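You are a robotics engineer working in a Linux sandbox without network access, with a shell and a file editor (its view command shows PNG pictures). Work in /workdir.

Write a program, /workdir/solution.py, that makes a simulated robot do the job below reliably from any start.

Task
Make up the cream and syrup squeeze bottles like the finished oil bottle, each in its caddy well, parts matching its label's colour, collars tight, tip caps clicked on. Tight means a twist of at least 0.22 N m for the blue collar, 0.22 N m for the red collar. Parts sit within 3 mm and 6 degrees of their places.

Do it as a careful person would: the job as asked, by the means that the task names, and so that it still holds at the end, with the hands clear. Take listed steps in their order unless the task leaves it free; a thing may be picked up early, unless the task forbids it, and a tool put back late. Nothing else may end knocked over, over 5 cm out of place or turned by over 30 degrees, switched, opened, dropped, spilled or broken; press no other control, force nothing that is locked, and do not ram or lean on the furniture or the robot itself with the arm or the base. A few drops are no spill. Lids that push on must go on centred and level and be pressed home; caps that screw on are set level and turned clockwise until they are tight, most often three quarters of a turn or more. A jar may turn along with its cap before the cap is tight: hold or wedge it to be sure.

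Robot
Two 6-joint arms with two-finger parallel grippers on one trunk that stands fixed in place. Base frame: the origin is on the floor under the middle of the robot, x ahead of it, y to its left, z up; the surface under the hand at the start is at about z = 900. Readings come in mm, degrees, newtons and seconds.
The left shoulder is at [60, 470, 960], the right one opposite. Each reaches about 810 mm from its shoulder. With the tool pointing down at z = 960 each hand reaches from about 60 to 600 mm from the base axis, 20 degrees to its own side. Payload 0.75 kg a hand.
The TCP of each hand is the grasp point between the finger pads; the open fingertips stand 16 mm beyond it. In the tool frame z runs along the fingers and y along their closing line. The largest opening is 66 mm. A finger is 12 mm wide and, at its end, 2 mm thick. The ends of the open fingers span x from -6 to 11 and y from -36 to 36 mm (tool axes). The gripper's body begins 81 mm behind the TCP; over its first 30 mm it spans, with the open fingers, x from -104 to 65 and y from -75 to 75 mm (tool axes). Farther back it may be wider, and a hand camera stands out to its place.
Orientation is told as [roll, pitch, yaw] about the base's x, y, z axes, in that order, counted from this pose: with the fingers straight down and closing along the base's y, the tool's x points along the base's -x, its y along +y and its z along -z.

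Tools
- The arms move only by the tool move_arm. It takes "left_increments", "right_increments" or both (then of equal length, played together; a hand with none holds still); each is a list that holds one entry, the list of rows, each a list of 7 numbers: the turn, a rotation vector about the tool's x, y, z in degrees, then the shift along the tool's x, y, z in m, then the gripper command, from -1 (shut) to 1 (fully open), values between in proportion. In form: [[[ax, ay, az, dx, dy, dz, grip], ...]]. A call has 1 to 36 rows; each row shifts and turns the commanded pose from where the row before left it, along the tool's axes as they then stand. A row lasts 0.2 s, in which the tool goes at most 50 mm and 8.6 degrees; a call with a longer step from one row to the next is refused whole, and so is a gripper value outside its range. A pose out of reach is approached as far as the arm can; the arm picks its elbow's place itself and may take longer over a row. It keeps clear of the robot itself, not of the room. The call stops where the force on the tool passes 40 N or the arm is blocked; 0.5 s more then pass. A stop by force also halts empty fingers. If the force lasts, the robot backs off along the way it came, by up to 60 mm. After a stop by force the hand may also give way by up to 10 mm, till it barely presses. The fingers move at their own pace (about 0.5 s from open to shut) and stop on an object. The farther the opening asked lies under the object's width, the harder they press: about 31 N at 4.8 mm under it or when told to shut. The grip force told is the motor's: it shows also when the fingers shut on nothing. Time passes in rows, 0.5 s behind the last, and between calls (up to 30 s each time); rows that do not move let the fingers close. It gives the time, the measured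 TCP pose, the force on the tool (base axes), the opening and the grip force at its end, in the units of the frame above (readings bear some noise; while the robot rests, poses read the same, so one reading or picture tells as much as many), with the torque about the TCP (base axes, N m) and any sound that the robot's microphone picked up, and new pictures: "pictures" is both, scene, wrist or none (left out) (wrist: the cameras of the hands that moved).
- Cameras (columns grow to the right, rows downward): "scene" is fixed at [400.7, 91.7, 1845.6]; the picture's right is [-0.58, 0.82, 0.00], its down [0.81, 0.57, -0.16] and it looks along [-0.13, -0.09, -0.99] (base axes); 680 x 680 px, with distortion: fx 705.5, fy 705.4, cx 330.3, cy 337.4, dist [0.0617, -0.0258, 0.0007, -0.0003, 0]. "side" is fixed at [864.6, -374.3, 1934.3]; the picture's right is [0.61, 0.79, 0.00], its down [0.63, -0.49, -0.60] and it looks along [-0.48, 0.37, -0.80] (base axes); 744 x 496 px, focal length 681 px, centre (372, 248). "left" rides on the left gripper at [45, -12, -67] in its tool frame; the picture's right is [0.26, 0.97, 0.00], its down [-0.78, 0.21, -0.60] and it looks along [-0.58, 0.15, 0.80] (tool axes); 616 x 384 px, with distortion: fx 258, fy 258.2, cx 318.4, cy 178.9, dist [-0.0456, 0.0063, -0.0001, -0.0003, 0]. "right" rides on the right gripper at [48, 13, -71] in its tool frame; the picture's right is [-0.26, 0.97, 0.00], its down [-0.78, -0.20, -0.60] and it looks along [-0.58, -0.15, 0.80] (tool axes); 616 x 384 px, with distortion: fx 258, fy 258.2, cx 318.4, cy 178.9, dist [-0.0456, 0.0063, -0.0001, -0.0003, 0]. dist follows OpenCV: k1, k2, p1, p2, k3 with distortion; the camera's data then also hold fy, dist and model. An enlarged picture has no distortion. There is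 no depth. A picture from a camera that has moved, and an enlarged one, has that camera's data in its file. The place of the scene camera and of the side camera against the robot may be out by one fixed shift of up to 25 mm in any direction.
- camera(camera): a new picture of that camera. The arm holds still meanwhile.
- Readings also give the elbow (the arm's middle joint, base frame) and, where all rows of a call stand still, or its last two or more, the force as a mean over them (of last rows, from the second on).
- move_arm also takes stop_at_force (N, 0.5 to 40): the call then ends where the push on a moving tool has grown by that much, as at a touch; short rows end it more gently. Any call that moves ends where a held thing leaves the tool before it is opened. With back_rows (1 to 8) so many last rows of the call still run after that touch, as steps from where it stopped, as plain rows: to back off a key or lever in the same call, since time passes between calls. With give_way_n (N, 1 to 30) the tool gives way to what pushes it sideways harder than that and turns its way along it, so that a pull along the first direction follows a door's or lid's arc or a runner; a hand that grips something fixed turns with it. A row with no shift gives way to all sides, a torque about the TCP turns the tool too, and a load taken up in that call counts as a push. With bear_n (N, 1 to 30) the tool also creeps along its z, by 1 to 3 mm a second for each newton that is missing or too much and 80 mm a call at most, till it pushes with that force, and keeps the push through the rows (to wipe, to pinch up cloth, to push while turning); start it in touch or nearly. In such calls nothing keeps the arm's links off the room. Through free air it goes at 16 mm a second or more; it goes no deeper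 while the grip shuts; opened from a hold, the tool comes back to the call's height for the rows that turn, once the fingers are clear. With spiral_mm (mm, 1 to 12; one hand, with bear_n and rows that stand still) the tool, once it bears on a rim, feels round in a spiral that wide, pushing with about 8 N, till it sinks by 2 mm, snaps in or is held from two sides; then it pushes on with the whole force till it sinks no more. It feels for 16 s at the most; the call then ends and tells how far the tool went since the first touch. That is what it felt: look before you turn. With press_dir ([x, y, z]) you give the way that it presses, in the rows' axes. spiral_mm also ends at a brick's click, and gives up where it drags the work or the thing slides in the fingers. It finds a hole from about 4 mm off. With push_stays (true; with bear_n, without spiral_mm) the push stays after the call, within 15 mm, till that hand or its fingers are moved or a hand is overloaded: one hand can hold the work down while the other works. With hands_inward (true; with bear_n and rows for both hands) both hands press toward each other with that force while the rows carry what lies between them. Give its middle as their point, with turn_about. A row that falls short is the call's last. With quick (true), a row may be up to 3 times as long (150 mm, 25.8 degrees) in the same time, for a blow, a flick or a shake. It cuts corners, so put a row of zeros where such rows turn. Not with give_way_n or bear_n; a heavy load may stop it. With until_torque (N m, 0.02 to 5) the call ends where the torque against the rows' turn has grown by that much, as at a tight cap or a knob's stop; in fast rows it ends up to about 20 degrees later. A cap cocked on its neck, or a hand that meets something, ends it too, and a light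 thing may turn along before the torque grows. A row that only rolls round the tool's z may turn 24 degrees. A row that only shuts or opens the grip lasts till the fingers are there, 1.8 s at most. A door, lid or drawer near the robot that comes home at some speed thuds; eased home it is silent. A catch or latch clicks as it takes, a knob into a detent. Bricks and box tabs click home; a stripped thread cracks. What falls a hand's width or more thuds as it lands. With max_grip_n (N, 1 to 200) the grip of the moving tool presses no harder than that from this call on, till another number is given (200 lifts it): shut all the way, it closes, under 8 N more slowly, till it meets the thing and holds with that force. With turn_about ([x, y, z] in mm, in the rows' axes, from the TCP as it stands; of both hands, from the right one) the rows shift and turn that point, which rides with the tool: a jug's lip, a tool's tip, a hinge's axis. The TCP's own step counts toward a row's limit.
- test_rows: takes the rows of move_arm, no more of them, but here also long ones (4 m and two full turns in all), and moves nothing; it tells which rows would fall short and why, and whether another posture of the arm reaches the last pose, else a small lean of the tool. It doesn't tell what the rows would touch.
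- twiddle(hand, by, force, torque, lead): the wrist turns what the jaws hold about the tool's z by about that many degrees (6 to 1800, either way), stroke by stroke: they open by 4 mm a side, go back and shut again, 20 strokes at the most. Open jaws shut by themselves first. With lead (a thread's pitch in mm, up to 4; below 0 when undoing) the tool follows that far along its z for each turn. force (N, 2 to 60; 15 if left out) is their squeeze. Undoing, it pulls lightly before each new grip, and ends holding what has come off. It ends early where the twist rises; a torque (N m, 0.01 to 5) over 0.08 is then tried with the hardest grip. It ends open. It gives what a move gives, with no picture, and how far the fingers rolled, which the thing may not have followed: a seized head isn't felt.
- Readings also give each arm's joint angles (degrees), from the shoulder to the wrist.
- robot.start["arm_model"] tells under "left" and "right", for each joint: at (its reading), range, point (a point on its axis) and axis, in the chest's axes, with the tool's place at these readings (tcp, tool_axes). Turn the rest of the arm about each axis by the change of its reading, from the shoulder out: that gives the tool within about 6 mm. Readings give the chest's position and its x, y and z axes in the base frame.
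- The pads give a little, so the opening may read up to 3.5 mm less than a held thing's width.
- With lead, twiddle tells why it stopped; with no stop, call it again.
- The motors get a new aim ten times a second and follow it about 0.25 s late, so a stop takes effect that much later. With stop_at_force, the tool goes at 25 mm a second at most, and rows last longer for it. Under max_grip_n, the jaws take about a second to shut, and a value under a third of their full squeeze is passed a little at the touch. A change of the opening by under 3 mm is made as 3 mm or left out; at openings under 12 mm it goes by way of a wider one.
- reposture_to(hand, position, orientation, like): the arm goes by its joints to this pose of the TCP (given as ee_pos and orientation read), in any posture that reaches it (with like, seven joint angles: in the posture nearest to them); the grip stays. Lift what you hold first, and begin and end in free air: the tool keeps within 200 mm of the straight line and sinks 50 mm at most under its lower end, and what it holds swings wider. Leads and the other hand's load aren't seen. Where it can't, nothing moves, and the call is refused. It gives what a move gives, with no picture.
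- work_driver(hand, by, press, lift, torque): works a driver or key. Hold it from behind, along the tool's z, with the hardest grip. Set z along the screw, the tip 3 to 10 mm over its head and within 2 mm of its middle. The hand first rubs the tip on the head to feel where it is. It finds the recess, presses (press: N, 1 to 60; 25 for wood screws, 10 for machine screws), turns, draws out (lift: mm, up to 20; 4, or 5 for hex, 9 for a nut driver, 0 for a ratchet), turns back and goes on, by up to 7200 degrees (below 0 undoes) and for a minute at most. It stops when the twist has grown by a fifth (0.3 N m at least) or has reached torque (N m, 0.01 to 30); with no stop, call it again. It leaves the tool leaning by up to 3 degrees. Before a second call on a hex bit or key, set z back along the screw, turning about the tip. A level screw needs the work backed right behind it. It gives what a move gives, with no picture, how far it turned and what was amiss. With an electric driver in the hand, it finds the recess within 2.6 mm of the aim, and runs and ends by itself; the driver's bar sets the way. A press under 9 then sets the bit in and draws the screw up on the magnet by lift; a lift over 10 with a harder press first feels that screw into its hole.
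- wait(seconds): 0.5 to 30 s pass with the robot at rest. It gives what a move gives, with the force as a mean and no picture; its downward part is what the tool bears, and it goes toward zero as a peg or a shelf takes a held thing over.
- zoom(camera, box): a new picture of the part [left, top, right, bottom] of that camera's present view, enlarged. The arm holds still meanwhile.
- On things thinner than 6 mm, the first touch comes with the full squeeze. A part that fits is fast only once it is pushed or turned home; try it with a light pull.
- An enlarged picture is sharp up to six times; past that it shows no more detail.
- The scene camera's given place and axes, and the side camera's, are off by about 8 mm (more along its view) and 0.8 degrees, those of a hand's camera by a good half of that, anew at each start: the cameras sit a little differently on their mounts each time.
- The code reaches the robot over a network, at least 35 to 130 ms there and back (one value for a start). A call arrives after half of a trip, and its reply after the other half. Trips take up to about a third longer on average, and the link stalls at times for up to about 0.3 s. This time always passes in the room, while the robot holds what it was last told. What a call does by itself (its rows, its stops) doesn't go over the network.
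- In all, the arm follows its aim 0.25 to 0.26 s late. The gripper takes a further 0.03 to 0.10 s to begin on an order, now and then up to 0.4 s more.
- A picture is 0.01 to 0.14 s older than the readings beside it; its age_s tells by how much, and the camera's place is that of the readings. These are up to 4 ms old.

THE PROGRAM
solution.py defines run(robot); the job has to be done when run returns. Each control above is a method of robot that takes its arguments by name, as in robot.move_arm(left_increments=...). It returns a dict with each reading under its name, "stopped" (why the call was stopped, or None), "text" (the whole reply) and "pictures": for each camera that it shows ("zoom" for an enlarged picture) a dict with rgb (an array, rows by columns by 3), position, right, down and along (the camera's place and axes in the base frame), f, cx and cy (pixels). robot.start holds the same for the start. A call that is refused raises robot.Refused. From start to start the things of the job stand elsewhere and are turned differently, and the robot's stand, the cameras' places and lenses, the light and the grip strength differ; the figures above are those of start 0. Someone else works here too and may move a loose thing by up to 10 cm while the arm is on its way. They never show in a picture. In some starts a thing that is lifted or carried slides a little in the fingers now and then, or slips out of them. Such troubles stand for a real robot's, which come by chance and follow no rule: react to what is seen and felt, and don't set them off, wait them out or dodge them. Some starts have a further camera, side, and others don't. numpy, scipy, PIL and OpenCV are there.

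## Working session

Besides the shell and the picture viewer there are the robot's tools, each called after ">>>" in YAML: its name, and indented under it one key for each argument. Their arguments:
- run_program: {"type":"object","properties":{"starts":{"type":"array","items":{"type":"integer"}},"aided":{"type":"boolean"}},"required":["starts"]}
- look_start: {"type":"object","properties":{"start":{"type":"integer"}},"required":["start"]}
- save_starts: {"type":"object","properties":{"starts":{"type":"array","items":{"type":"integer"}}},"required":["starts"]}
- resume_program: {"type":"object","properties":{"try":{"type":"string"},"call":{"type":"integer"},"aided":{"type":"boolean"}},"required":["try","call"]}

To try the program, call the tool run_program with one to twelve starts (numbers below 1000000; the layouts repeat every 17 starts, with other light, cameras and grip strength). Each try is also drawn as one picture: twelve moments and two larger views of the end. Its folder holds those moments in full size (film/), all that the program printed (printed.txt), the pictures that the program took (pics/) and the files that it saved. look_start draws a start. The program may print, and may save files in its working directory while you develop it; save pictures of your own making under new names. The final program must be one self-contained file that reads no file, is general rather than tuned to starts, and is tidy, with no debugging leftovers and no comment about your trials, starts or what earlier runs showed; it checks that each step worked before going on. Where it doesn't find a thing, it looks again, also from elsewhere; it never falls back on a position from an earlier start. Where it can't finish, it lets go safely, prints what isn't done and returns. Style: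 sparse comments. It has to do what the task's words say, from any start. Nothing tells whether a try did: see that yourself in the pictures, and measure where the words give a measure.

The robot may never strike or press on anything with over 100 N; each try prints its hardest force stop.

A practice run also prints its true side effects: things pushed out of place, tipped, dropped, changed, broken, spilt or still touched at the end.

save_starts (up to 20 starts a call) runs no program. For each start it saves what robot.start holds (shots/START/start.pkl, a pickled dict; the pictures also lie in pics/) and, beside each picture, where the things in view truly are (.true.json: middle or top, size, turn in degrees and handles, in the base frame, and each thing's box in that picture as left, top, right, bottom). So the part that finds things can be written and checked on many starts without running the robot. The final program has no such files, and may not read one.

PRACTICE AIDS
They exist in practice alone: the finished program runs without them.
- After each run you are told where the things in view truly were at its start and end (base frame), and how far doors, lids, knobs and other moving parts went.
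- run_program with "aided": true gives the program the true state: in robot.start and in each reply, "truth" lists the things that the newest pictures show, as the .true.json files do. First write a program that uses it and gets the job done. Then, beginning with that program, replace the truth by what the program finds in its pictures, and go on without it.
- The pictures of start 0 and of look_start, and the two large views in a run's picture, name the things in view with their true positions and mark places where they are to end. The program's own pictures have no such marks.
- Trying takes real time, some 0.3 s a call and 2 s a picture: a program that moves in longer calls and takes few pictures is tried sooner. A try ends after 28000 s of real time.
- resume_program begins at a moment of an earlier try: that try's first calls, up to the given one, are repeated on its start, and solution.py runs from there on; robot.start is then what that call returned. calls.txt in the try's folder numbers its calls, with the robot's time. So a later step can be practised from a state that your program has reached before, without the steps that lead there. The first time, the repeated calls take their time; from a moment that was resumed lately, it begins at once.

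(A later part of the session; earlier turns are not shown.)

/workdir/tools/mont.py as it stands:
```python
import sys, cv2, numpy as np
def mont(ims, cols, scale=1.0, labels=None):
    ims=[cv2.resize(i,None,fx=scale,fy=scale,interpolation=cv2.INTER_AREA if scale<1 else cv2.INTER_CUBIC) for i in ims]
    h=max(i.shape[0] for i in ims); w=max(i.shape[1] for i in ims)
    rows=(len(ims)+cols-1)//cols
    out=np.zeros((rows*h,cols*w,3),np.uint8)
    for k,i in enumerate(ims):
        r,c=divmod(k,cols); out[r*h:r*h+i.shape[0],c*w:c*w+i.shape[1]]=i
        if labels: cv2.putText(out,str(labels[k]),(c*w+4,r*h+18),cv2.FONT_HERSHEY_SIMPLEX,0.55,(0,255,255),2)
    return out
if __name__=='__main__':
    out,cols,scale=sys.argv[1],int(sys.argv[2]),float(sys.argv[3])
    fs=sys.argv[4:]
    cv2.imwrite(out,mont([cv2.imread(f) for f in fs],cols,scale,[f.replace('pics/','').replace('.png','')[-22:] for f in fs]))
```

```bash
cd /workdir; mkdir -p dev; cat > dev/base.py <<'E'
import numpy as np, os, sys, time, pickle, cv2, json
from scipy.spatial.transform import Rotation as Rot
np.set_printoptions(precision=2,suppress=True,linewidth=170)
R0=np.diag([-1.,1.,-1.])
SIGN={'left':-1,'right':1}
def ori2R(o): return Rot.from_euler('xyz',o,degrees=True).as_matrix()@R0
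def R2ori(R): return Rot.from_matrix(R@R0).as_euler('xyz',degrees=True)
def rz(a):
    c,s=np.cos(np.radians(a)),np.sin(np.radians(a)); return np.array([[c,-s,0],[s,c,0],[0,0,1.]])
def ry(a):
    c,s=np.cos(np.radians(a)),np.sin(np.radians(a)); return np.array([[c,0,s],[0,1,0],[-s,0,c]])
def rv2R(v): return Rot.from_rotvec(v,degrees=True).as_matrix()
def R2rv(R): return Rot.from_matrix(R).as_rotvec(degrees=True)
def toolR(head,tilt): return rz(head)@ry(180-tilt)
L1=np.hypot(300,60);A1=np.degrees(np.arctan2(60,300));L2=300.;L3=200.
def fk(side,q):
    s=SIGN[side];S=np.array([60,-470*s,960.]);B=rz(s*q[0])
    E=S+B@ry(q[1]+A1)[:,2]*L1;F=B@ry(q[1]+q[2]);W=E+F[:,2]*L2
    R=F@rz(s*q[3])@ry(q[4])@rz(s*q[5]);return W+R[:,2]*L3,R
def ik(side,p,R):
    s=SIGN[side];w=p-R[:,2]*L3-[60,-470*s,960.];d=np.linalg.norm(w)
    if d>L1+L2: return None
    h=np.degrees(np.arctan2(w[1],w[0]));el=np.degrees(np.arctan2(np.hypot(*w[:2]),w[2]))
    a=np.degrees(np.arccos((L1**2+d*d-L2**2)/(2*L1*d)));b=np.degrees(np.arccos((L2**2+d*d-L1**2)/(2*L2*d)))
    M=(rz(h)@ry(el+b)).T@R
    return np.array([s*h,el-a-A1,a+b+A1,s*np.degrees(np.arctan2(M[1,2],M[0,2])),np.degrees(np.arccos(M[2,2])),s*np.degrees(np.arctan2(M[2,1],-M[2,0]))])
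def q6(r,side): return np.array(r[side+'_joint angles'])[[0,1,3,4,5,6]]
def proj(p,X):
    d=np.asarray(X,float)-p['position']; z=d@p['along']
    return p['cx']+p['f']*(d@p['right'])/z, p['cy']+p['f']*(d@p['down'])/z
LOG=[]
class Arm:
    def __init__(s,robot,side):
        s.robot,s.side=robot,side; s.take(robot.start); s.pc,s.Rc=s.p.copy(),s.R.copy(); s.g=1.
    def take(s,r):
        s.r=r;k=s.side;s.p=np.array(r[k+'_ee_pos']);s.R=ori2R(r[k+'_orientation']);s.q=q6(r,k);s.F=np.array(r[k+'_ft_force']);s.w=r[k+'_grip_width']
    def log(s,kind,r,**k):
        LOG.append(dict(kind=kind,side=s.side,pc=s.pc.copy(),Rc=s.Rc.copy(),r={a:b for a,b in r.items() if a!='pictures'},pics=r.get('pictures'),state={a:b for a,b in s.r.items() if a!='pictures'},**k))
    def play(s,poses,g=None,**kw):
        if g is not None: s.g=g
        rows=[]
        for p,R in poses:
            rows.append([float(x) for x in (*R2rv(s.Rc.T@R),*(s.Rc.T@(p-s.pc)/1000),s.g)]); s.pc,s.Rc=np.array(p,float),R
        for i in range(0,len(rows),36):
            r=s.robot.move_arm(**{s.side+'_increments':[rows[i:i+36]]},**kw); s.take(r); s.log('move',r)
            if r['stopped']: print('STOP',r['stopped']); break
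        return r
    def line(s,p,R=None,step=25,ang=6):
        R=s.Rc if R is None else R; p=np.array(p,float); rv=R2rv(s.Rc.T@R)
        n=int(max(1,np.ceil(np.linalg.norm(p-s.pc)/step),np.ceil(np.linalg.norm(rv)/ang)))
        return [(s.pc+(p-s.pc)*t,s.Rc@rv2R(rv*t)) for t in np.arange(1,n+1)/n]
    def go(s,p,R=None,g=None,step=25,ang=6,**kw): return s.play(s.line(p,R,step,ang),g,**kw)
    def grip(s,g,**kw): return s.play([(s.pc,s.Rc)],g,**kw)
    def cam(s,name=None,tag=''):
        r=s.robot.camera(camera=name or s.side); s.log('cam',r,tag=tag); return list(r['pictures'].values())[0]
    def zoom(s,box,name=None,tag=''):
        r=s.robot.zoom(camera=name or s.side,box=[int(b) for b in box]); s.log('zoom',r,tag=tag); return r['pictures']['zoom']
    def wait(s,t):
        r=s.robot.wait(seconds=t); s.take(r); s.log('wait',r); return r
def dump(): pickle.dump(LOG,open('log.pkl','wb'))
E
cat > solution.py <<'E'
import sys; sys.path.insert(0,'/workdir/dev')
from base import *
def run(robot):
    try: main(robot)
    finally: dump()
def main(robot):
    L,R=Arm(robot,'left'),Arm(robot,'right')
    T={t['name']:np.array(t['centre']) for t in robot.start['truth']}
    print(fk('left',L.q),L.p,L.R,ik('left',L.p,L.R),L.q,ik('right',R.p,R.R),R.q)
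    def show(a): print(a.side,'cmd',a.pc,'err',a.p-a.pc,R2rv(a.R@a.Rc.T),'dq',ik(a.side,a.p,a.R)-ik(a.side,a.pc,a.Rc),a.F)
    L.go([330,250,1150],toolR(-40,0));show(L)
    R.go([250,-280,1100],toolR(55,30));show(R)
    R.go([270,-180,975],toolR(58,45));show(R)
    p=R.cam()
    for n,h in (('red nozzle',50),('red collar',45),('blue tip cap',32),('syrup squeeze bottle',60),('stone caddy',90)):
        u,v=proj(p,T[n]); u=np.clip(u,h*1.6,615-h*1.6); v=np.clip(v,h,383-h); R.zoom([u-h*1.6,v-h,u+h*1.6,v+h],tag=n)
    R.go([275,-170,950],toolR(58,55));show(R)
    p=R.cam()
    for n,h in (('red nozzle',70),('red collar',45),('blue tip cap',32)):
        u,v=proj(p,T[n]); u=np.clip(u,h*1.6,615-h*1.6); v=np.clip(v,h,383-h); R.zoom([u-h*1.6,v-h,u+h*1.6,v+h],tag=n)
    R.go([275,-170,1080],toolR(58,55));show(R)
    R.go([480,30,1040],toolR(58,55));show(R)
    p=R.cam()
    for n,h,dz in (('syrup squeeze bottle',60,50),('cream squeeze bottle',90,0),('finished oil bottle',40,60)):
        u,v=proj(p,T[n]+[0,0,dz]); u=np.clip(u,h*1.6,615-h*1.6); v=np.clip(v,h,383-h); R.zoom([u-h*1.6,v-h,u+h*1.6,v+h],tag=n)
    R.go([300,-200,1150],toolR(58,55));show(R)
    L.go([300,200,1100],toolR(0,0));show(L)
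    R.go([300,-120,1170],toolR(90,55));show(R)
    R.cam();R.zoom([308-140,100,308+140,275])
    L.go([300,200,1100],toolR(-90,0));show(L)
    R.cam();R.zoom([308-140,100,308+140,275])
    L.go([300,200,1100],toolR(-90,45));show(L)
    R.cam('side');R.cam('scene')
E
```

```text
(no output)
```

>>> run_program:
  starts: [0]
  aided: true

```text
start 0: the program ran to its end; ended at 27 s after 31 calls; force stops 0; side effects: none; picture: runs/003_start0/film.png
truly, at the start (base frame, mm): stone caddy middle [427.0, 89.0, 918.0], turned -88.0 degrees; cream squeeze bottle middle [511.0, 235.0, 962.0], turned -95.0 degrees; blue nozzle middle [326.0, 41.0, 925.0], turned -17.0 degrees; syrup squeeze bottle middle [525.0, 105.0, 962.0], turned 109.0 degrees; red nozzle middle [312.0, -114.0, 925.0], turned 118.0 degrees; blue collar middle [383.0, 305.0, 908.0], turned -10.0 degrees; blue tip cap middle [427.0, -110.0, 909.0], turned 159.0 degrees; red collar middle [330.0, -53.0, 908.0], turned -76.0 degrees; red tip cap middle [319.0, 187.0, 909.0], turned -82.0 degrees; finished oil bottle middle [465.0, 342.0, 985.0], turned -96.0 degrees; top baking cabinet drawer middle [477.0, -170.0, 779.0], slid to 0.0 (shut 0.0, open 475.0); mug middle [660.0, 140.0, 947.0], turned 110.0 degrees
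truly, at the end (base frame, mm): stone caddy middle [427.0, 89.0, 918.0], turned -88.0 degrees; cream squeeze bottle middle [511.0, 235.0, 962.0], turned -95.0 degrees; blue nozzle middle [326.0, 41.0, 925.0], turned -17.0 degrees; syrup squeeze bottle middle [525.0, 105.0, 962.0], turned 109.0 degrees; red nozzle middle [312.0, -114.0, 925.0], turned 118.0 degrees; blue collar middle [383.0, 305.0, 908.0], turned -10.0 degrees; blue tip cap middle [427.0, -110.0, 909.0], turned 159.0 degrees; red collar middle [330.0, -53.0, 908.0], turned -76.0 degrees; red tip cap middle [319.0, 187.0, 909.0], turned -82.0 degrees; finished oil bottle middle [465.0, 342.0, 985.0], turned -96.0 degrees; mug middle [660.0, 140.0, 947.0], turned 110.0 degrees; top baking cabinet drawer middle [477.0, -170.0, 779.0], slid to 0.0 (shut 0.0, open 475.0); steel vanilla cup middle [615.0, 482.0, 953.0], turned -90.0 degrees; tongs middle [686.0, 30.0, 915.0], turned 0.0 degrees
truly, parts that move: top baking cabinet drawer slides from 0 (shut) to 475 (open) mm: 0 at the start, 0 to 0 on the way, 0 at the end; second baking cabinet drawer slides from 0 (shut) to 475 (open) mm: 0 at the start, 0 to 0 on the way, 0 at the end; toaster oven door turns from 0 (shut) to 88 (open) degrees: -0 at the start, -0 to -0 on the way, -0 at the end; dial turns from 0 (shut) to 355 (open) degrees: 0 at the start, 0 to 0 on the way, 0 at the end
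(array([ 258.98,  130.84, 1124.94]), array([[-1.  ,  0.  , -0.  ],
       [ 0.  ,  1.  ,  0.01],
       [ 0.  ,  0.01, -1.  ]])) [ 258.8  131.3 1125. ] [[-1.    0.   -0.  ]
 [ 0.    1.    0.01]
 [ 0.    0.01 -1.  ]] [ 59.63   8.72  66.3   -0.08 105.51  59.51] [ 59.6   8.8  66.2   0.  105.5  59.5] [ 60.33  18.89  51.81   0.   110.11  60.33] [ 60.3  19.   51.8   0.  110.1  60.2]
left cmd [ 330.  250. 1150.] err [ 2.4 -3.6 -6.3] [0.01 0.64 0.3 ] dq [-0.02  0.81  0.27  0.41 -0.58  0.4 ] [ 7.6 -6.7  5.2]
right cmd [ 250. -280. 1100.] err [0.4 0.7 1.2] [0.26 0.03 0.2 ] dq [-0.24  0.1  -0.22  0.44  0.04 -0.44] [3.4 4.3 6. ]
right cmd [ 270. -180.  975.] err [0.6 0.5 7.1] [ 0.81 -0.59 -0.27] dq [ 0.11 -0.88 -0.28 -0.94  0.07  1.21] [1.  1.1 4.4]
right cmd [ 275. -170.  950.] err [-2.  -1.6 18.3] [-2.71  1.7   0.  ] dq [  0.36  -3.54  -3.51 -87.03  -2.74  87.43] [2.8 0.1 2.6]
right cmd [ 275. -170. 1080.] err [ 1.8  0.3 -0.4] [-4.31  2.92  0.04] dq [-0.13  2.03 -4.17 -2.98  7.2   2.89] [ 1.  -0.2 -6.1]
right cmd [ 480.   30. 1040.] err [-0.9 -1.7 -8.5] [-3.38  2.32  0.34] dq [-0.02  1.44 -2.95 -2.85  5.42  2.6 ] [-9.9 -9.8 -2.8]
right cmd [ 300. -200. 1150.] err [ 8.8  9.6 10.8] [-3.14  2.33  0.2 ] dq [ 0.74  4.35 -7.23 -3.71  6.14  3.93] [4.3 5.7 3.5]
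left cmd [ 300.  200. 1100.] err [1.1 1.3 1. ] [-0.3  0.2 -0.3] dq [-0.46 -0.08 -0.1   0.35  0.09 -0.71] [ 4.3 -3.7  3.7]
right cmd [ 300. -120. 1170.] err [4.9 2.7 6.4] [-3.24  2.   -0.73] dq [ 0.57  2.39 -5.44 -4.1   3.86  6.13] [-6.6 -5.1 -7.2]
left cmd [ 300.  200. 1100.] err [-0.1  0.3  0.4] [-0.1  0.2  0.3] dq [-0.14 -0.01 -0.07  0.22  0.13  0.19] [-0.4 -0.5  0.4]
left cmd [ 300.  200. 1100.] err [ 2.2  0.4 -3.4] [ 0.49  0.86 -0.14] dq [-0.31  0.89 -0.39 -0.07  0.66  0.  ] [ 6.7 -4.3  2.1]
```

```bash
cd /workdir; python3 - <<'E'
import sys; sys.path.insert(0,'dev')
from base import *
L=pickle.load(open('runs/003_start0/log.pkl','rb'))
for i,l in enumerate(L):
    if l['kind']=='move':
        t=l['r']['text']; 
        print(i,l['side'],l['r']['time_s'],q6(l['r'],l['side']),ik(l['side'],l['pc'],l['Rc']),[x for x in t.split('\n') if not x.startswith(('left_','right_','chest','time'))])
E
ls runs/003_start0/pics/*.png | tr '\n' ' '; python3 tools/mont.py view/a.png 3 0.85 $(ls runs/003_start0/pics/*.png | grep -v /000_ | head -14)
```

```text
0 left 2.1 [ 39.1   1.3  72.2   0.5 107.   -0.5] [ 39.17   0.43  72.02   0.   107.55  -0.83] ["left joints allow a turn about the tool's z of: [170.0, -170.0]"]
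1 right 4.8 [ 39.  -35.6 118.8   8.8  67.9 -17.4] [ 39.18 -35.81 119.15   8.47  67.83 -17.01] ["right joints allow a turn about the tool's z of: [190.0, -150.0]"]
2 right 6.9 [ 51.6 -20.5 138.5  15.3  16.7 -19. ] [ 51.55 -19.73 138.9   16.12  16.63 -20.06] ["right joints allow a turn about the tool's z of: [190.0, -150.0]"]
9 right 8.3 [ 51.9 -17.9 142.9  54.6   5.9 -58.4] [  51.49  -14.51  146.51  141.86    8.66 -145.93] ["right hand out of reach, approached as far as the arm can: row 2 (row 2: the arm can't take that pose from this posture; short by 11.0 mm and 4.0 degrees)", "right joints allow a turn about the tool's z of: [250.0, -110.0]"]
14 right 10.4 [ 51.4 -26.  125.1   9.8  31.7 -12.5] [ 51.49 -28.12 129.3   12.93  24.55 -15.54] ["right joints allow a turn about the tool's z of: [190.0, -160.0]"]
15 right 13.3 [ 47.3  29.7  66.8  15.6  34.1 -20. ] [ 47.3   28.1   69.89  18.44  28.74 -22.48] ["right joints allow a turn about the tool's z of: [190.0, -150.0]"]
20 right 16.8 [ 41.4 -25.5 109.8  18.1  47.4 -23. ] [ 40.55 -30.   117.15  21.88  41.24 -27.02] ["right joints allow a turn about the tool's z of: [190.0, -150.0]"]
21 left 18.8 [47.9  0.8 81.2  0.4 98.  47.6] [48.37  0.77 81.4  -0.   97.82 48.37] ["left joints allow a turn about the tool's z of: [220.0, -120.0]"]
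22 right 20.7 [ 38.4  -8.   91.3  42.8  66.2 -56.9] [ 37.8  -10.5   96.9   46.98  62.28 -62.98] ["right joints allow a turn about the tool's z of: [230.0, -110.0]"]
25 left 24.6 [ 48.2   0.8  81.3   0.2  97.9 -41.4] [ 48.37   0.77  81.4    0.    97.82 -41.63] ["left joints allow a turn about the tool's z of: [130.0, -210.0]"]
28 left 26.9 [ 27.9 -15.4 110.3  42.4  67.7 -72.4] [ 28.18 -16.34 110.8   42.55  67.17 -72.45] ["left joints allow a turn about the tool's z of: [100.0, -240.0]"]
runs/003_start0/pics/000_left.png runs/003_start0/pics/000_right.png runs/003_start0/pics/000_scene.png runs/003_start0/pics/000_side.png runs/003_start0/pics/005_right.png runs/003_start0/pics/006_zoom.png runs/003_start0/pics/007_zoom.png runs/003_start0/pics/008_zoom.png runs/003_start0/pics/009_zoom.png runs/003_start0/pics/010_zoom.png runs/003_start0/pics/012_right.png runs/003_start0/pics/013_zoom.png runs/003_start0/pics/014_zoom.png runs/003_start0/pics/015_zoom.png runs/003_start0/pics/019_right.png runs/003_start0/pics/020_zoom.png runs/003_start0/pics/021_zoom.png runs/003_start0/pics/022_zoom.png runs/003_start0/pics/027_right.png runs/003_start0/pics/028_zoom.png runs/003_start0/pics/031_right.png runs/003_start0/pics/032_zoom.png runs/003_start0/pics/034_side.png runs/003_start0/pics/035_scene.png 
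```

View /workdir/view/a.png

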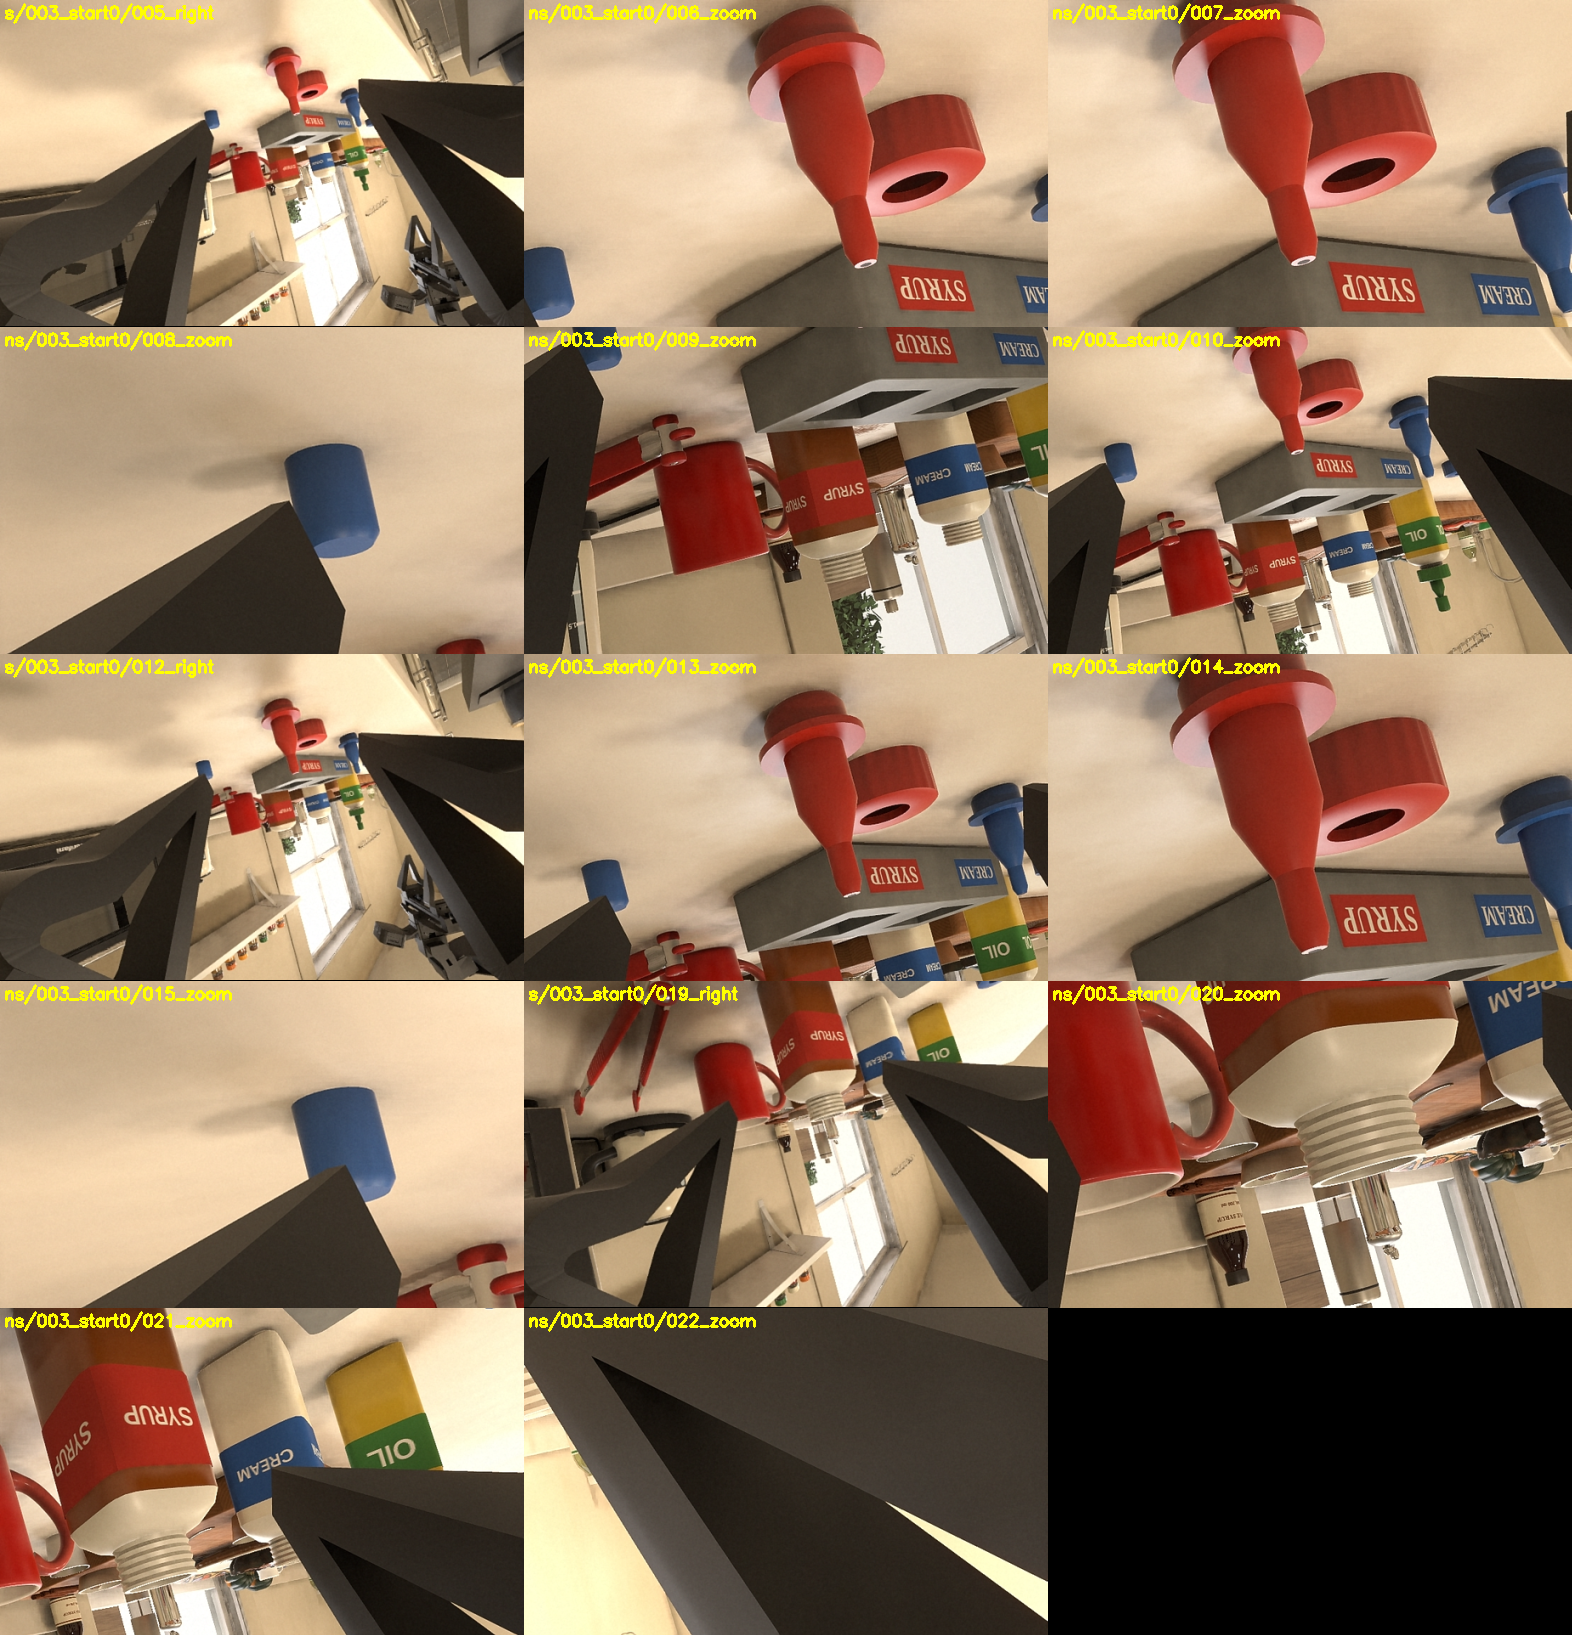

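```bash
cd /workdir; python3 - <<'E'
import cv2,sys
sys.path.insert(0,'tools'); from mont import mont
import numpy as np
ims=[cv2.imread(f'runs/003_start0/pics/{n}.png') for n in ('027_right','028_zoom','031_right','032_zoom','034_side','035_scene')]
ims=[(255*(i/255.)**0.6).astype(np.uint8) for i in ims]
ims=[cv2.rotate(i,cv2.ROTATE_180) for i in ims[:4]]+[ims[4][:384,100:716],ims[5][200:584,:616]]
cv2.imwrite('view/a.png',mont(ims,2,1))
E
```

```text
(no output)
```

View /workdir/view/a.png

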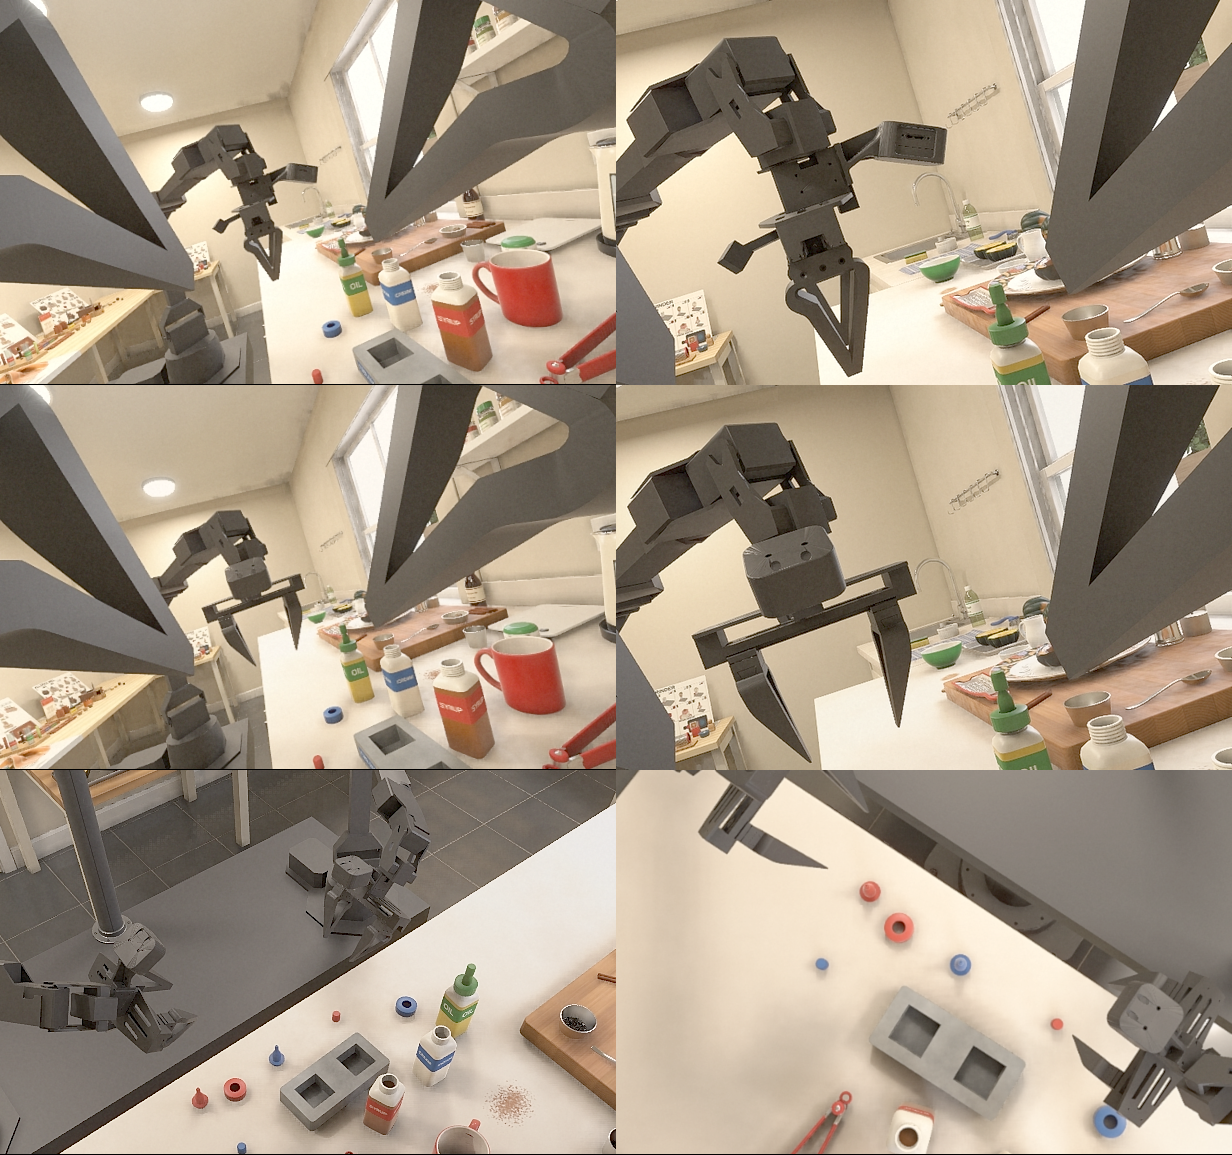

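```bash
cd /workdir; cat > dev/geo.py <<'E'
from base import *
from scipy.optimize import least_squares
N=48
TH=np.concatenate([np.linspace(k*90,k*90+90,N//4+1) for k in range(4)])*np.pi/180
QS=np.repeat(np.array([[1,1],[-1,1],[-1,-1],[1,-1]]),N//4+1,0)
CS=np.c_[np.cos(TH),np.sin(TH)]
def ring(z,a,b=None,r=None,x=0):
    b=a if b is None else b; r=a if r is None else r
    return np.c_[QS*[a-r,b-r]+r*CS+[x,0],np.full(len(TH),z)]
class Shape:
    def __init__(s,secs,creases=(),marks=()):
        s.secs=np.array([(c[0],c[1],c[1],c[1]) if len(c)==2 else c for c in secs],float)
        s.V=np.array([ring(*c) for c in s.secs]); s.creases=creases; s.marks=[ring(*m) for m in marks]
        s.all=np.concatenate([s.V.reshape(-1,3)]+s.marks)
        V=s.V; Vn=np.roll(V,-1,1)
        n=np.cross(Vn[1:]-V[:-1],V[1:]-Vn[:-1]); ln=np.linalg.norm(n,axis=2); s.ok=ln>1e-6
        for j in range(V.shape[1]): n[:,j]=np.where(s.ok[:,j,None],n[:,j],n[:,j-1])
        s.n=n; s.mid=(V[1:]+V[:-1]+Vn[1:]+Vn[:-1])/4
    def edges(s,c):
        K,M=s.V.shape[:2]; f=((c-s.mid)*s.n).sum(2)>0
        f=np.vstack([np.full((1,M),c[2]<s.secs[0,0]),f,np.full((1,M),c[2]>s.secs[-1,0])])
        idx=np.arange(K*M).reshape(K,M); nx=np.roll(idx,-1,1)
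        h=f[1:]!=f[:-1]
        for k in s.creases: h[k]|=f[k]|f[k+1]
        v=f[1:-1]!=np.roll(f[1:-1],1,1)
        E=[np.c_[idx[h],nx[h]],np.c_[idx[:-1][v],idx[1:][v]]]
        for m in range(len(s.marks)):
            if c[2]>s.marks[m][0,2]: i=K*M+m*M+np.arange(M); E.append(np.c_[i,np.roll(i,-1)])
        return np.concatenate(E)
    def depth(s,X):
        z=X[...,2]; a,b,r=(np.interp(z,s.secs[:,0]+np.arange(len(s.secs))*1e-5,s.secs[:,k]) for k in (1,2,3))
        dx=np.abs(X[...,0])-a+r; dy=np.abs(X[...,1])-b+r
        d=np.hypot(np.maximum(dx,0),np.maximum(dy,0))+np.minimum(np.maximum(dx,dy),0)-r
        return np.minimum(-d,np.minimum(z-s.secs[0,0],s.secs[-1,0]-z))
def view(p):
    img=p['rgb']; f=p['f']; fy=p.get('fy',f)
    if 'dist' in p:
        K=np.array([[f,0,p['cx']-.5],[0,fy,p['cy']-.5],[0,0,1]]); K2=K.copy(); K2[1,1]=f
        img=cv2.undistort(img,K,np.array(p['dist'],float),None,K2)
    R=np.c_[p['right'],p['down'],p['along']]; u,_,vt=np.linalg.svd(R)
    return dict(img=img,f=f,c0=np.array([p['cx']-.5,p['cy']-.5]),R=u@vt,c=np.array(p['position'],float))
def pix(v,Xc): return Xc[...,:2]/Xc[...,2:]*v['f']+v['c0']
def samples(v,R,c,objs,name,gap=5):
    sh,Ro,to=objs[name]; co=Ro.T@(c-to); E=sh.edges(co)
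    A,B=sh.all[E[:,0]],sh.all[E[:,1]]; Rc=R.T@Ro
    ca,cb=(A-co)@Rc.T,(B-co)@Rc.T; k=(ca[:,2]>10)&(cb[:,2]>10); E,A,B,ca,cb=E[k],A[k],B[k],ca[k],cb[k]
    if not len(E): return None
    d=pix(v,cb)-pix(v,ca); ln=np.linalg.norm(d,axis=1); cum=np.r_[0,np.cumsum(np.minimum(ln,1500))]
    t=np.arange(gap/2,cum[-1],gap); e=np.searchsorted(cum,t)-1; fr=(t-cum[e])/(cum[e+1]-cum[e])
    P=A[e]+(B-A)[e]*fr[:,None]; u=pix(v,(P-co)@Rc.T); n=d[e]/ln[e,None]; n=np.c_[-n[:,1],n[:,0]]
    H,W=v['img'].shape[:2]; k=(u[:,0]>4)&(u[:,0]<W-5)&(u[:,1]>4)&(u[:,1]<H-5)
    e,fr,P,u,n=e[k],fr[k],P[k],u[k],n[k]
    if not len(P): return None
    Pw=P@Ro.T+to; D=c-Pw; L=np.linalg.norm(D,axis=1); D/=L[:,None]; vis=np.ones(len(P),bool)
    for m,(s2,R2,t2) in objs.items():
        ctr=t2+R2[:,2]*s2.secs[-1,0]/2; rad=np.linalg.norm([s2.secs[:,1].max(),s2.secs[:,2].max(),s2.secs[-1,0]/2])
        tm=((ctr-Pw)*D).sum(1); k=(np.linalg.norm(Pw+D*tm[:,None]-ctr,axis=1)<rad)&(tm>-rad)
        if not k.any(): continue
        ts=np.clip(tm[k,None]+np.linspace(-rad,rad,90),0.5,L[k,None])
        X=(Pw[k,None]+D[k,None]*ts[...,None]-t2)@R2
        vis[k]&=s2.depth(X).max(1)<(0.15 if m==name else -0.3)
    return dict(E=E[e][vis],fr=fr[vis],u=u[vis],n=n[vis],name=name)
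def search(v,S,w):
    if 'lg' not in v: v['lg']=cv2.GaussianBlur(np.log(v['img'].astype(np.float32)+25),(0,0),0.7)
    t=np.arange(-w-1,w+1.01,0.5); n=S['n']; tg=np.c_[-n[:,1],n[:,0]]; pr=0
    for o in (-1.5,0,1.5):
        U=(S['u']+o*tg)[:,None]+n[:,None]*t[None,:,None]
        pr=pr+cv2.remap(v['lin'] if 'lin' in v else v['img'].astype(np.float32),U[...,0].astype(np.float32),U[...,1].astype(np.float32),cv2.INTER_LINEAR,borderMode=cv2.BORDER_REPLICATE)/3
    g=np.linalg.norm(pr[:,4:]-pr[:,:-4],axis=2); tt=t[2:-2]
    pk=np.zeros_like(g,bool); pk[:,1:-1]=(g[:,1:-1]>=g[:,2:])&(g[:,1:-1]>g[:,:-2])
    sc=np.where(pk,np.minimum(g,70)*np.exp(-0.5*(tt/(0.8*w))**2),0); j=np.clip(sc.argmax(1),1,g.shape[1]-2); i=np.arange(len(j))
    a,b,c=g[i,j-1],g[i,j],g[i,j+1]; off=tt[j]+0.25*(a-c)/np.minimum(a-2*b+c,-1e-6)
    return off,sc[i,j]>9
def draw(v,SS,scale=1):
    im=cv2.resize(v['img'][...,::-1],None,fx=scale,fy=scale,interpolation=cv2.INTER_CUBIC)
    for S in SS:
        for u in S['u']: cv2.circle(im,tuple(np.round(((u+.5)*scale-.5)*16).astype(int)),12,(0,255,0),-1,cv2.LINE_AA,4)
    return im
G=dict(n_pr=9.5,n_ph=7,n_fr=14,n_fh=9,n_br=8,n_bh=28,n_tr=3.5,n_th=38,n_tr2=3.5,n_ch=47,n_cr=2.3,n_h=50,
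       c_r=19.5,c_h1=15,c_r2=18.5,c_h=16,c_hole=9.5,t_r=7.5,t_r1=7.3,t_h1=16,t_r2=6.3,t_h=18,
       b_a=23.2,b_r=6,b_h0=2,b_a0=22,l0=52,l1=88,b_h=98,s_a=19,s_r=10,s_h=107,k_r=14,k_h=110,k_top=124,k_in=11,k_r1=14.5,
       d_a=92,d_b=42,d_r=8,d_h=36,w_a=25,w_x=45,w_r=0.3)
def shapes(g):
    class O: pass
    o=O(); o.__dict__.update(g); 
    return dict(nozzle=Shape([(0,o.n_pr),(o.n_ph,o.n_pr),(o.n_ph,o.n_fr),(o.n_fh,o.n_fr),(o.n_fh,o.n_br),(o.n_bh,o.n_br),(o.n_th,o.n_tr),(o.n_ch,o.n_tr2),(o.n_h,o.n_cr)]),
      collar=Shape([(0,o.c_r),(o.c_h1,o.c_r),(o.c_h,o.c_r2)],marks=[(o.c_h,o.c_hole)]),
      cap=Shape([(0,o.t_r),(o.t_h1,o.t_r1),(o.t_h,o.t_r2)]),
      bottle=Shape([(0,o.b_a0,o.b_a0,o.b_r),(o.b_h0,o.b_a,o.b_a,o.b_r),(o.l0,o.b_a,o.b_a,o.b_r),(o.l1,o.b_a,o.b_a,o.b_r),(o.b_h,o.b_a,o.b_a,o.b_r),(o.s_h,o.s_a,o.s_a,o.s_r),(o.k_h,o.k_r),(o.k_h,o.k_r1),(o.k_top,o.k_r1)],creases=[2,3],marks=[(o.k_top,o.k_in)]),
      caddy=Shape([(0,o.d_a,o.d_b,o.d_r),(o.d_h,o.d_a,o.d_b,o.d_r)],creases=[1],marks=[(o.d_h,o.w_a,o.w_a,o.w_r,x) for x in (-o.w_x,o.w_x)]))
def kind(n): return n.split()[-1]
def loadpic(f):
    p=json.load(open(f+'.json')); p['rgb']=cv2.imread(f+'.png')[...,::-1].copy(); return p
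E
cat > dev/g1.py <<'E'
from geo import *
sys.path.insert(0,'/workdir/tools'); from mont import mont
T={t['name']:t for t in json.load(open('/workdir/shots/0/pics/000_scene.true.json'))['things'] if kind(t['name']) in('nozzle','collar','cap','bottle','caddy') and 'oil' not in t['name']}
sh=shapes(G)
objs={n:(sh[kind(n)],rz(t['yaw']),np.array([*t['centre'][:2],900.])) for n,t in T.items()}
ims=[]
for f in ['003_start0/pics/005_right','003_start0/pics/012_right','003_start0/pics/019_right','002_start0/pics/006_zoom']:
    v=view(loadpic('/workdir/runs/'+f))
    SS=[S for S in (samples(v,v['R'],v['c'],objs,n,3) for n in objs) if S]
    ims.append(draw(v,SS))
cv2.imwrite('/workdir/view/a.png',mont(ims,2))
E
cd dev; python3 g1.py
```

```text
(no output)
```

View /workdir/view/a.png

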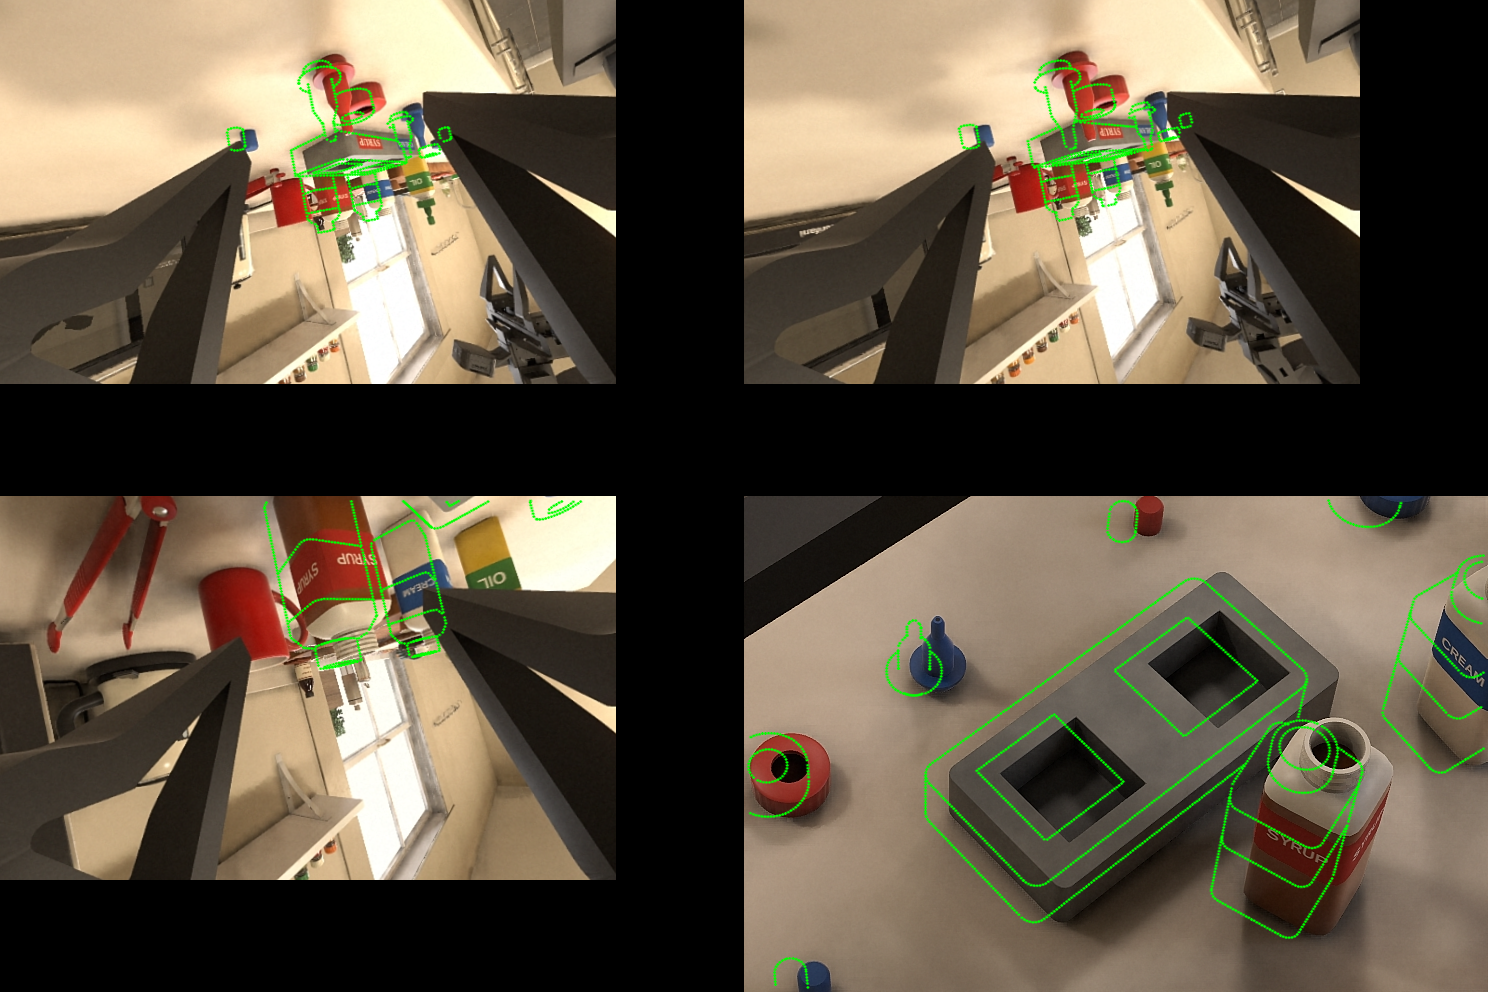

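```bash
cd /workdir; cat > dev/coll.py <<'E'
from geo import *
def box(x,y,z,n):
    return np.array(np.meshgrid(*[np.linspace(*r,k) for r,k in zip((x,y,z),n)])).reshape(3,-1).T
def hand_points(side,w):
    P=[]
    for z,x0,x1,t in [(16,-6,11,3),(5,-9,14,7),(-10,-14,19,13),(-28,-21,25,20),(-48,-28,32,22),(-65,-26,28,24),(-81,-22,22,24)]:
        for s in(-1,1): P.append(box((x0,x1),(s*w/2,s*(w/2+t)),(z,z),(3,2,1)))
    P+=[box((-28,28),(-75,75),(-105,-81),(3,9,2)),box((42,68),(14*SIGN[side]-12,14*SIGN[side]+12),(-95,-68),(3,3,3)),box((-104,-40),(-24,24),(-135,-98),(4,3,2)),box((-30,30),(-35,35),(-225,-120),(2,3,5))]
    return np.concatenate(P)
def clearance(side,p,R,w,objs):
    X=hand_points(side,w)@R.T+p; d=X[:,2].min()-900
    for sh,Ro,to in objs.values(): d=min(d,-sh.depth((X-to)@Ro).max())
    return d
def okq(side,p,R):
    q=ik(side,p,R)
    return q is not None and 30<q[2]<160 and -70<q[1]<66 and 18<q[4]<122 and abs(q[3])<120 and abs(q[5])<170
def world(truth):
    sh=shapes(G); o={}
    for t in truth:
        k=kind(t['name'])
        if 'oil' in t['name']: s=Shape([(0,23.5,23.5,6),(100,23.5,23.5,6),(110,19.5),(127,19.5),(127,8),(170,7.5)])
        elif k in sh: s=sh[k]
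        elif 'size' in t: s=Shape([(0,t['size'][0]/2,t['size'][1]/2,3),(t['foot_top_z'][1]-900,t['size'][0]/2,t['size'][1]/2,3)])
        else: continue
        o[t['name']]=(s,rz(t['yaw']),np.array([*t['centre'][:2],900.]))
    return o
E
cat > solution.py <<'E'
import sys; sys.path.insert(0,'/workdir/dev')
from coll import *
def run(robot):
    try: main(robot)
    finally: dump()
def main(robot):
    A={s:Arm(robot,s) for s in SIGN}; rng=np.random.default_rng(int(abs(A['left'].p[0])*10))
    for a in A.values(): a.go([a.pc[0],a.pc[1],1160]); a.go([230,-430*SIGN[a.side],1160],toolR(0,10))
    L=A['left']; L.cam('scene'); tr={t['name']:t for t in robot.start['truth']+LOG[-1]['r']['truth']}
    L.cam('side'); tr.update({t['name']:t for t in LOG[-1]['r']['truth']})
    objs=world(tr.values()); oil=objs['finished oil bottle'][2]
    objs['mug']=(Shape([(0,60),(95,60)]),np.eye(3),oil+[195,-202,0]); objs['tongs']=(Shape([(0,140,30,3),(30,140,30,3)]),np.eye(3),oil+[221,-312,0]); objs['board']=(Shape([(0,230,305,3),(75,230,305,3)]),np.eye(3),oil+[309,391,0])
    things={n:o for n,o in objs.items() if kind(n) in('nozzle','collar','cap','bottle','caddy') and 'oil' not in n}
    pickle.dump(tr,open('truth.pkl','wb'))
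    for cam in('scene','side'):
        p=L.cam(cam)
        for n,o in things.items():
            u,v=proj(p,o[2]+[0,0,o[0].secs[-1,0]/2]); h=85 if kind(n)=='caddy' else 57
            H,W=p['rgb'].shape[:2]; u=np.clip(u,h,W-h); v=np.clip(v,h*H/W,H-h*H/W)
            if kind(n) in('caddy','bottle'): L.zoom([u-h,v-h*H/W,u+h,v+h*H/W],cam,tag=n)
    for a in A.values():
        s=SIGN[a.side]; n=0
        mount=a.R.T@(robot.start['pictures'][a.side]['position']-np.array(robot.start[a.side+'_ee_pos']))
        while n<22:
            p=np.array([rng.uniform(240,520),-s*rng.uniform(-90,380),rng.choice([rng.uniform(945,1000),rng.uniform(1030,1150)])])
            rad=np.degrees(np.arctan2(p[1]+470*s,p[0]-60)); R=toolR(rad+rng.uniform(-55,55),rng.uniform(0,48))
            top=np.array([p[0],p[1],max(1135,p[2])])
            if not okq(a.side,p,R) or min(clearance(a.side,p+[0,0,z],R,66,objs) for z in range(0,200,15))<22: continue
            if not all(okq(a.side,*x) for x in a.line(top,R)): continue
            if not all(okq(a.side,p+[0,0,z],R) for z in range(0,int(top[2]-p[2]),20)): continue
            Rc=R@np.array([[-.26*s,.97,0],[-.78,-.2*s,-.6],[-.58,-.15*s,.8]]).T; c=p+R@[48,12.5*s,-71]
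            U=np.array([(o[2]-c)@Rc for o in things.values()]); uv=U[:,:2]/U[:,2:]*258+[318,179]
            good=(U[:,2]>0)&(uv[:,0]>20)&(uv[:,0]<596)&(uv[:,1]>10)&((uv[:,1]<120)|((abs(uv[:,0]-318)<70)&(uv[:,1]<370)))
            if good.sum()<4: continue
            a.go(top,R,step=35); a.go(p); a.wait(0.5); a.cam(tag='pose'); a.zoom([308-154,0,308+154,192],tag='pose')
            k=np.argmin(np.where(good,U[:,2],1e9)); o=list(things.values())[k]; x=(o[2]+[0,0,o[0].secs[-1,0]/2]-c)@Rc
            if x[2]<200:
                u,v=x[:2]/x[2]*258+[318,179]; h=max(60,0.75*258*max(o[0].secs[-1,0],40)/x[2]+15); h=min(h,150)
                u=np.clip(u,h*1.6,615-h*1.6); v=np.clip(v,h,383-h); a.zoom([u-h*1.6,v-h,u+h*1.6,v+h],tag='pose')
            a.go(top); n+=1
        a.go([230,-430*s,1160],toolR(0,10))
E
```

```text
(no output)
```

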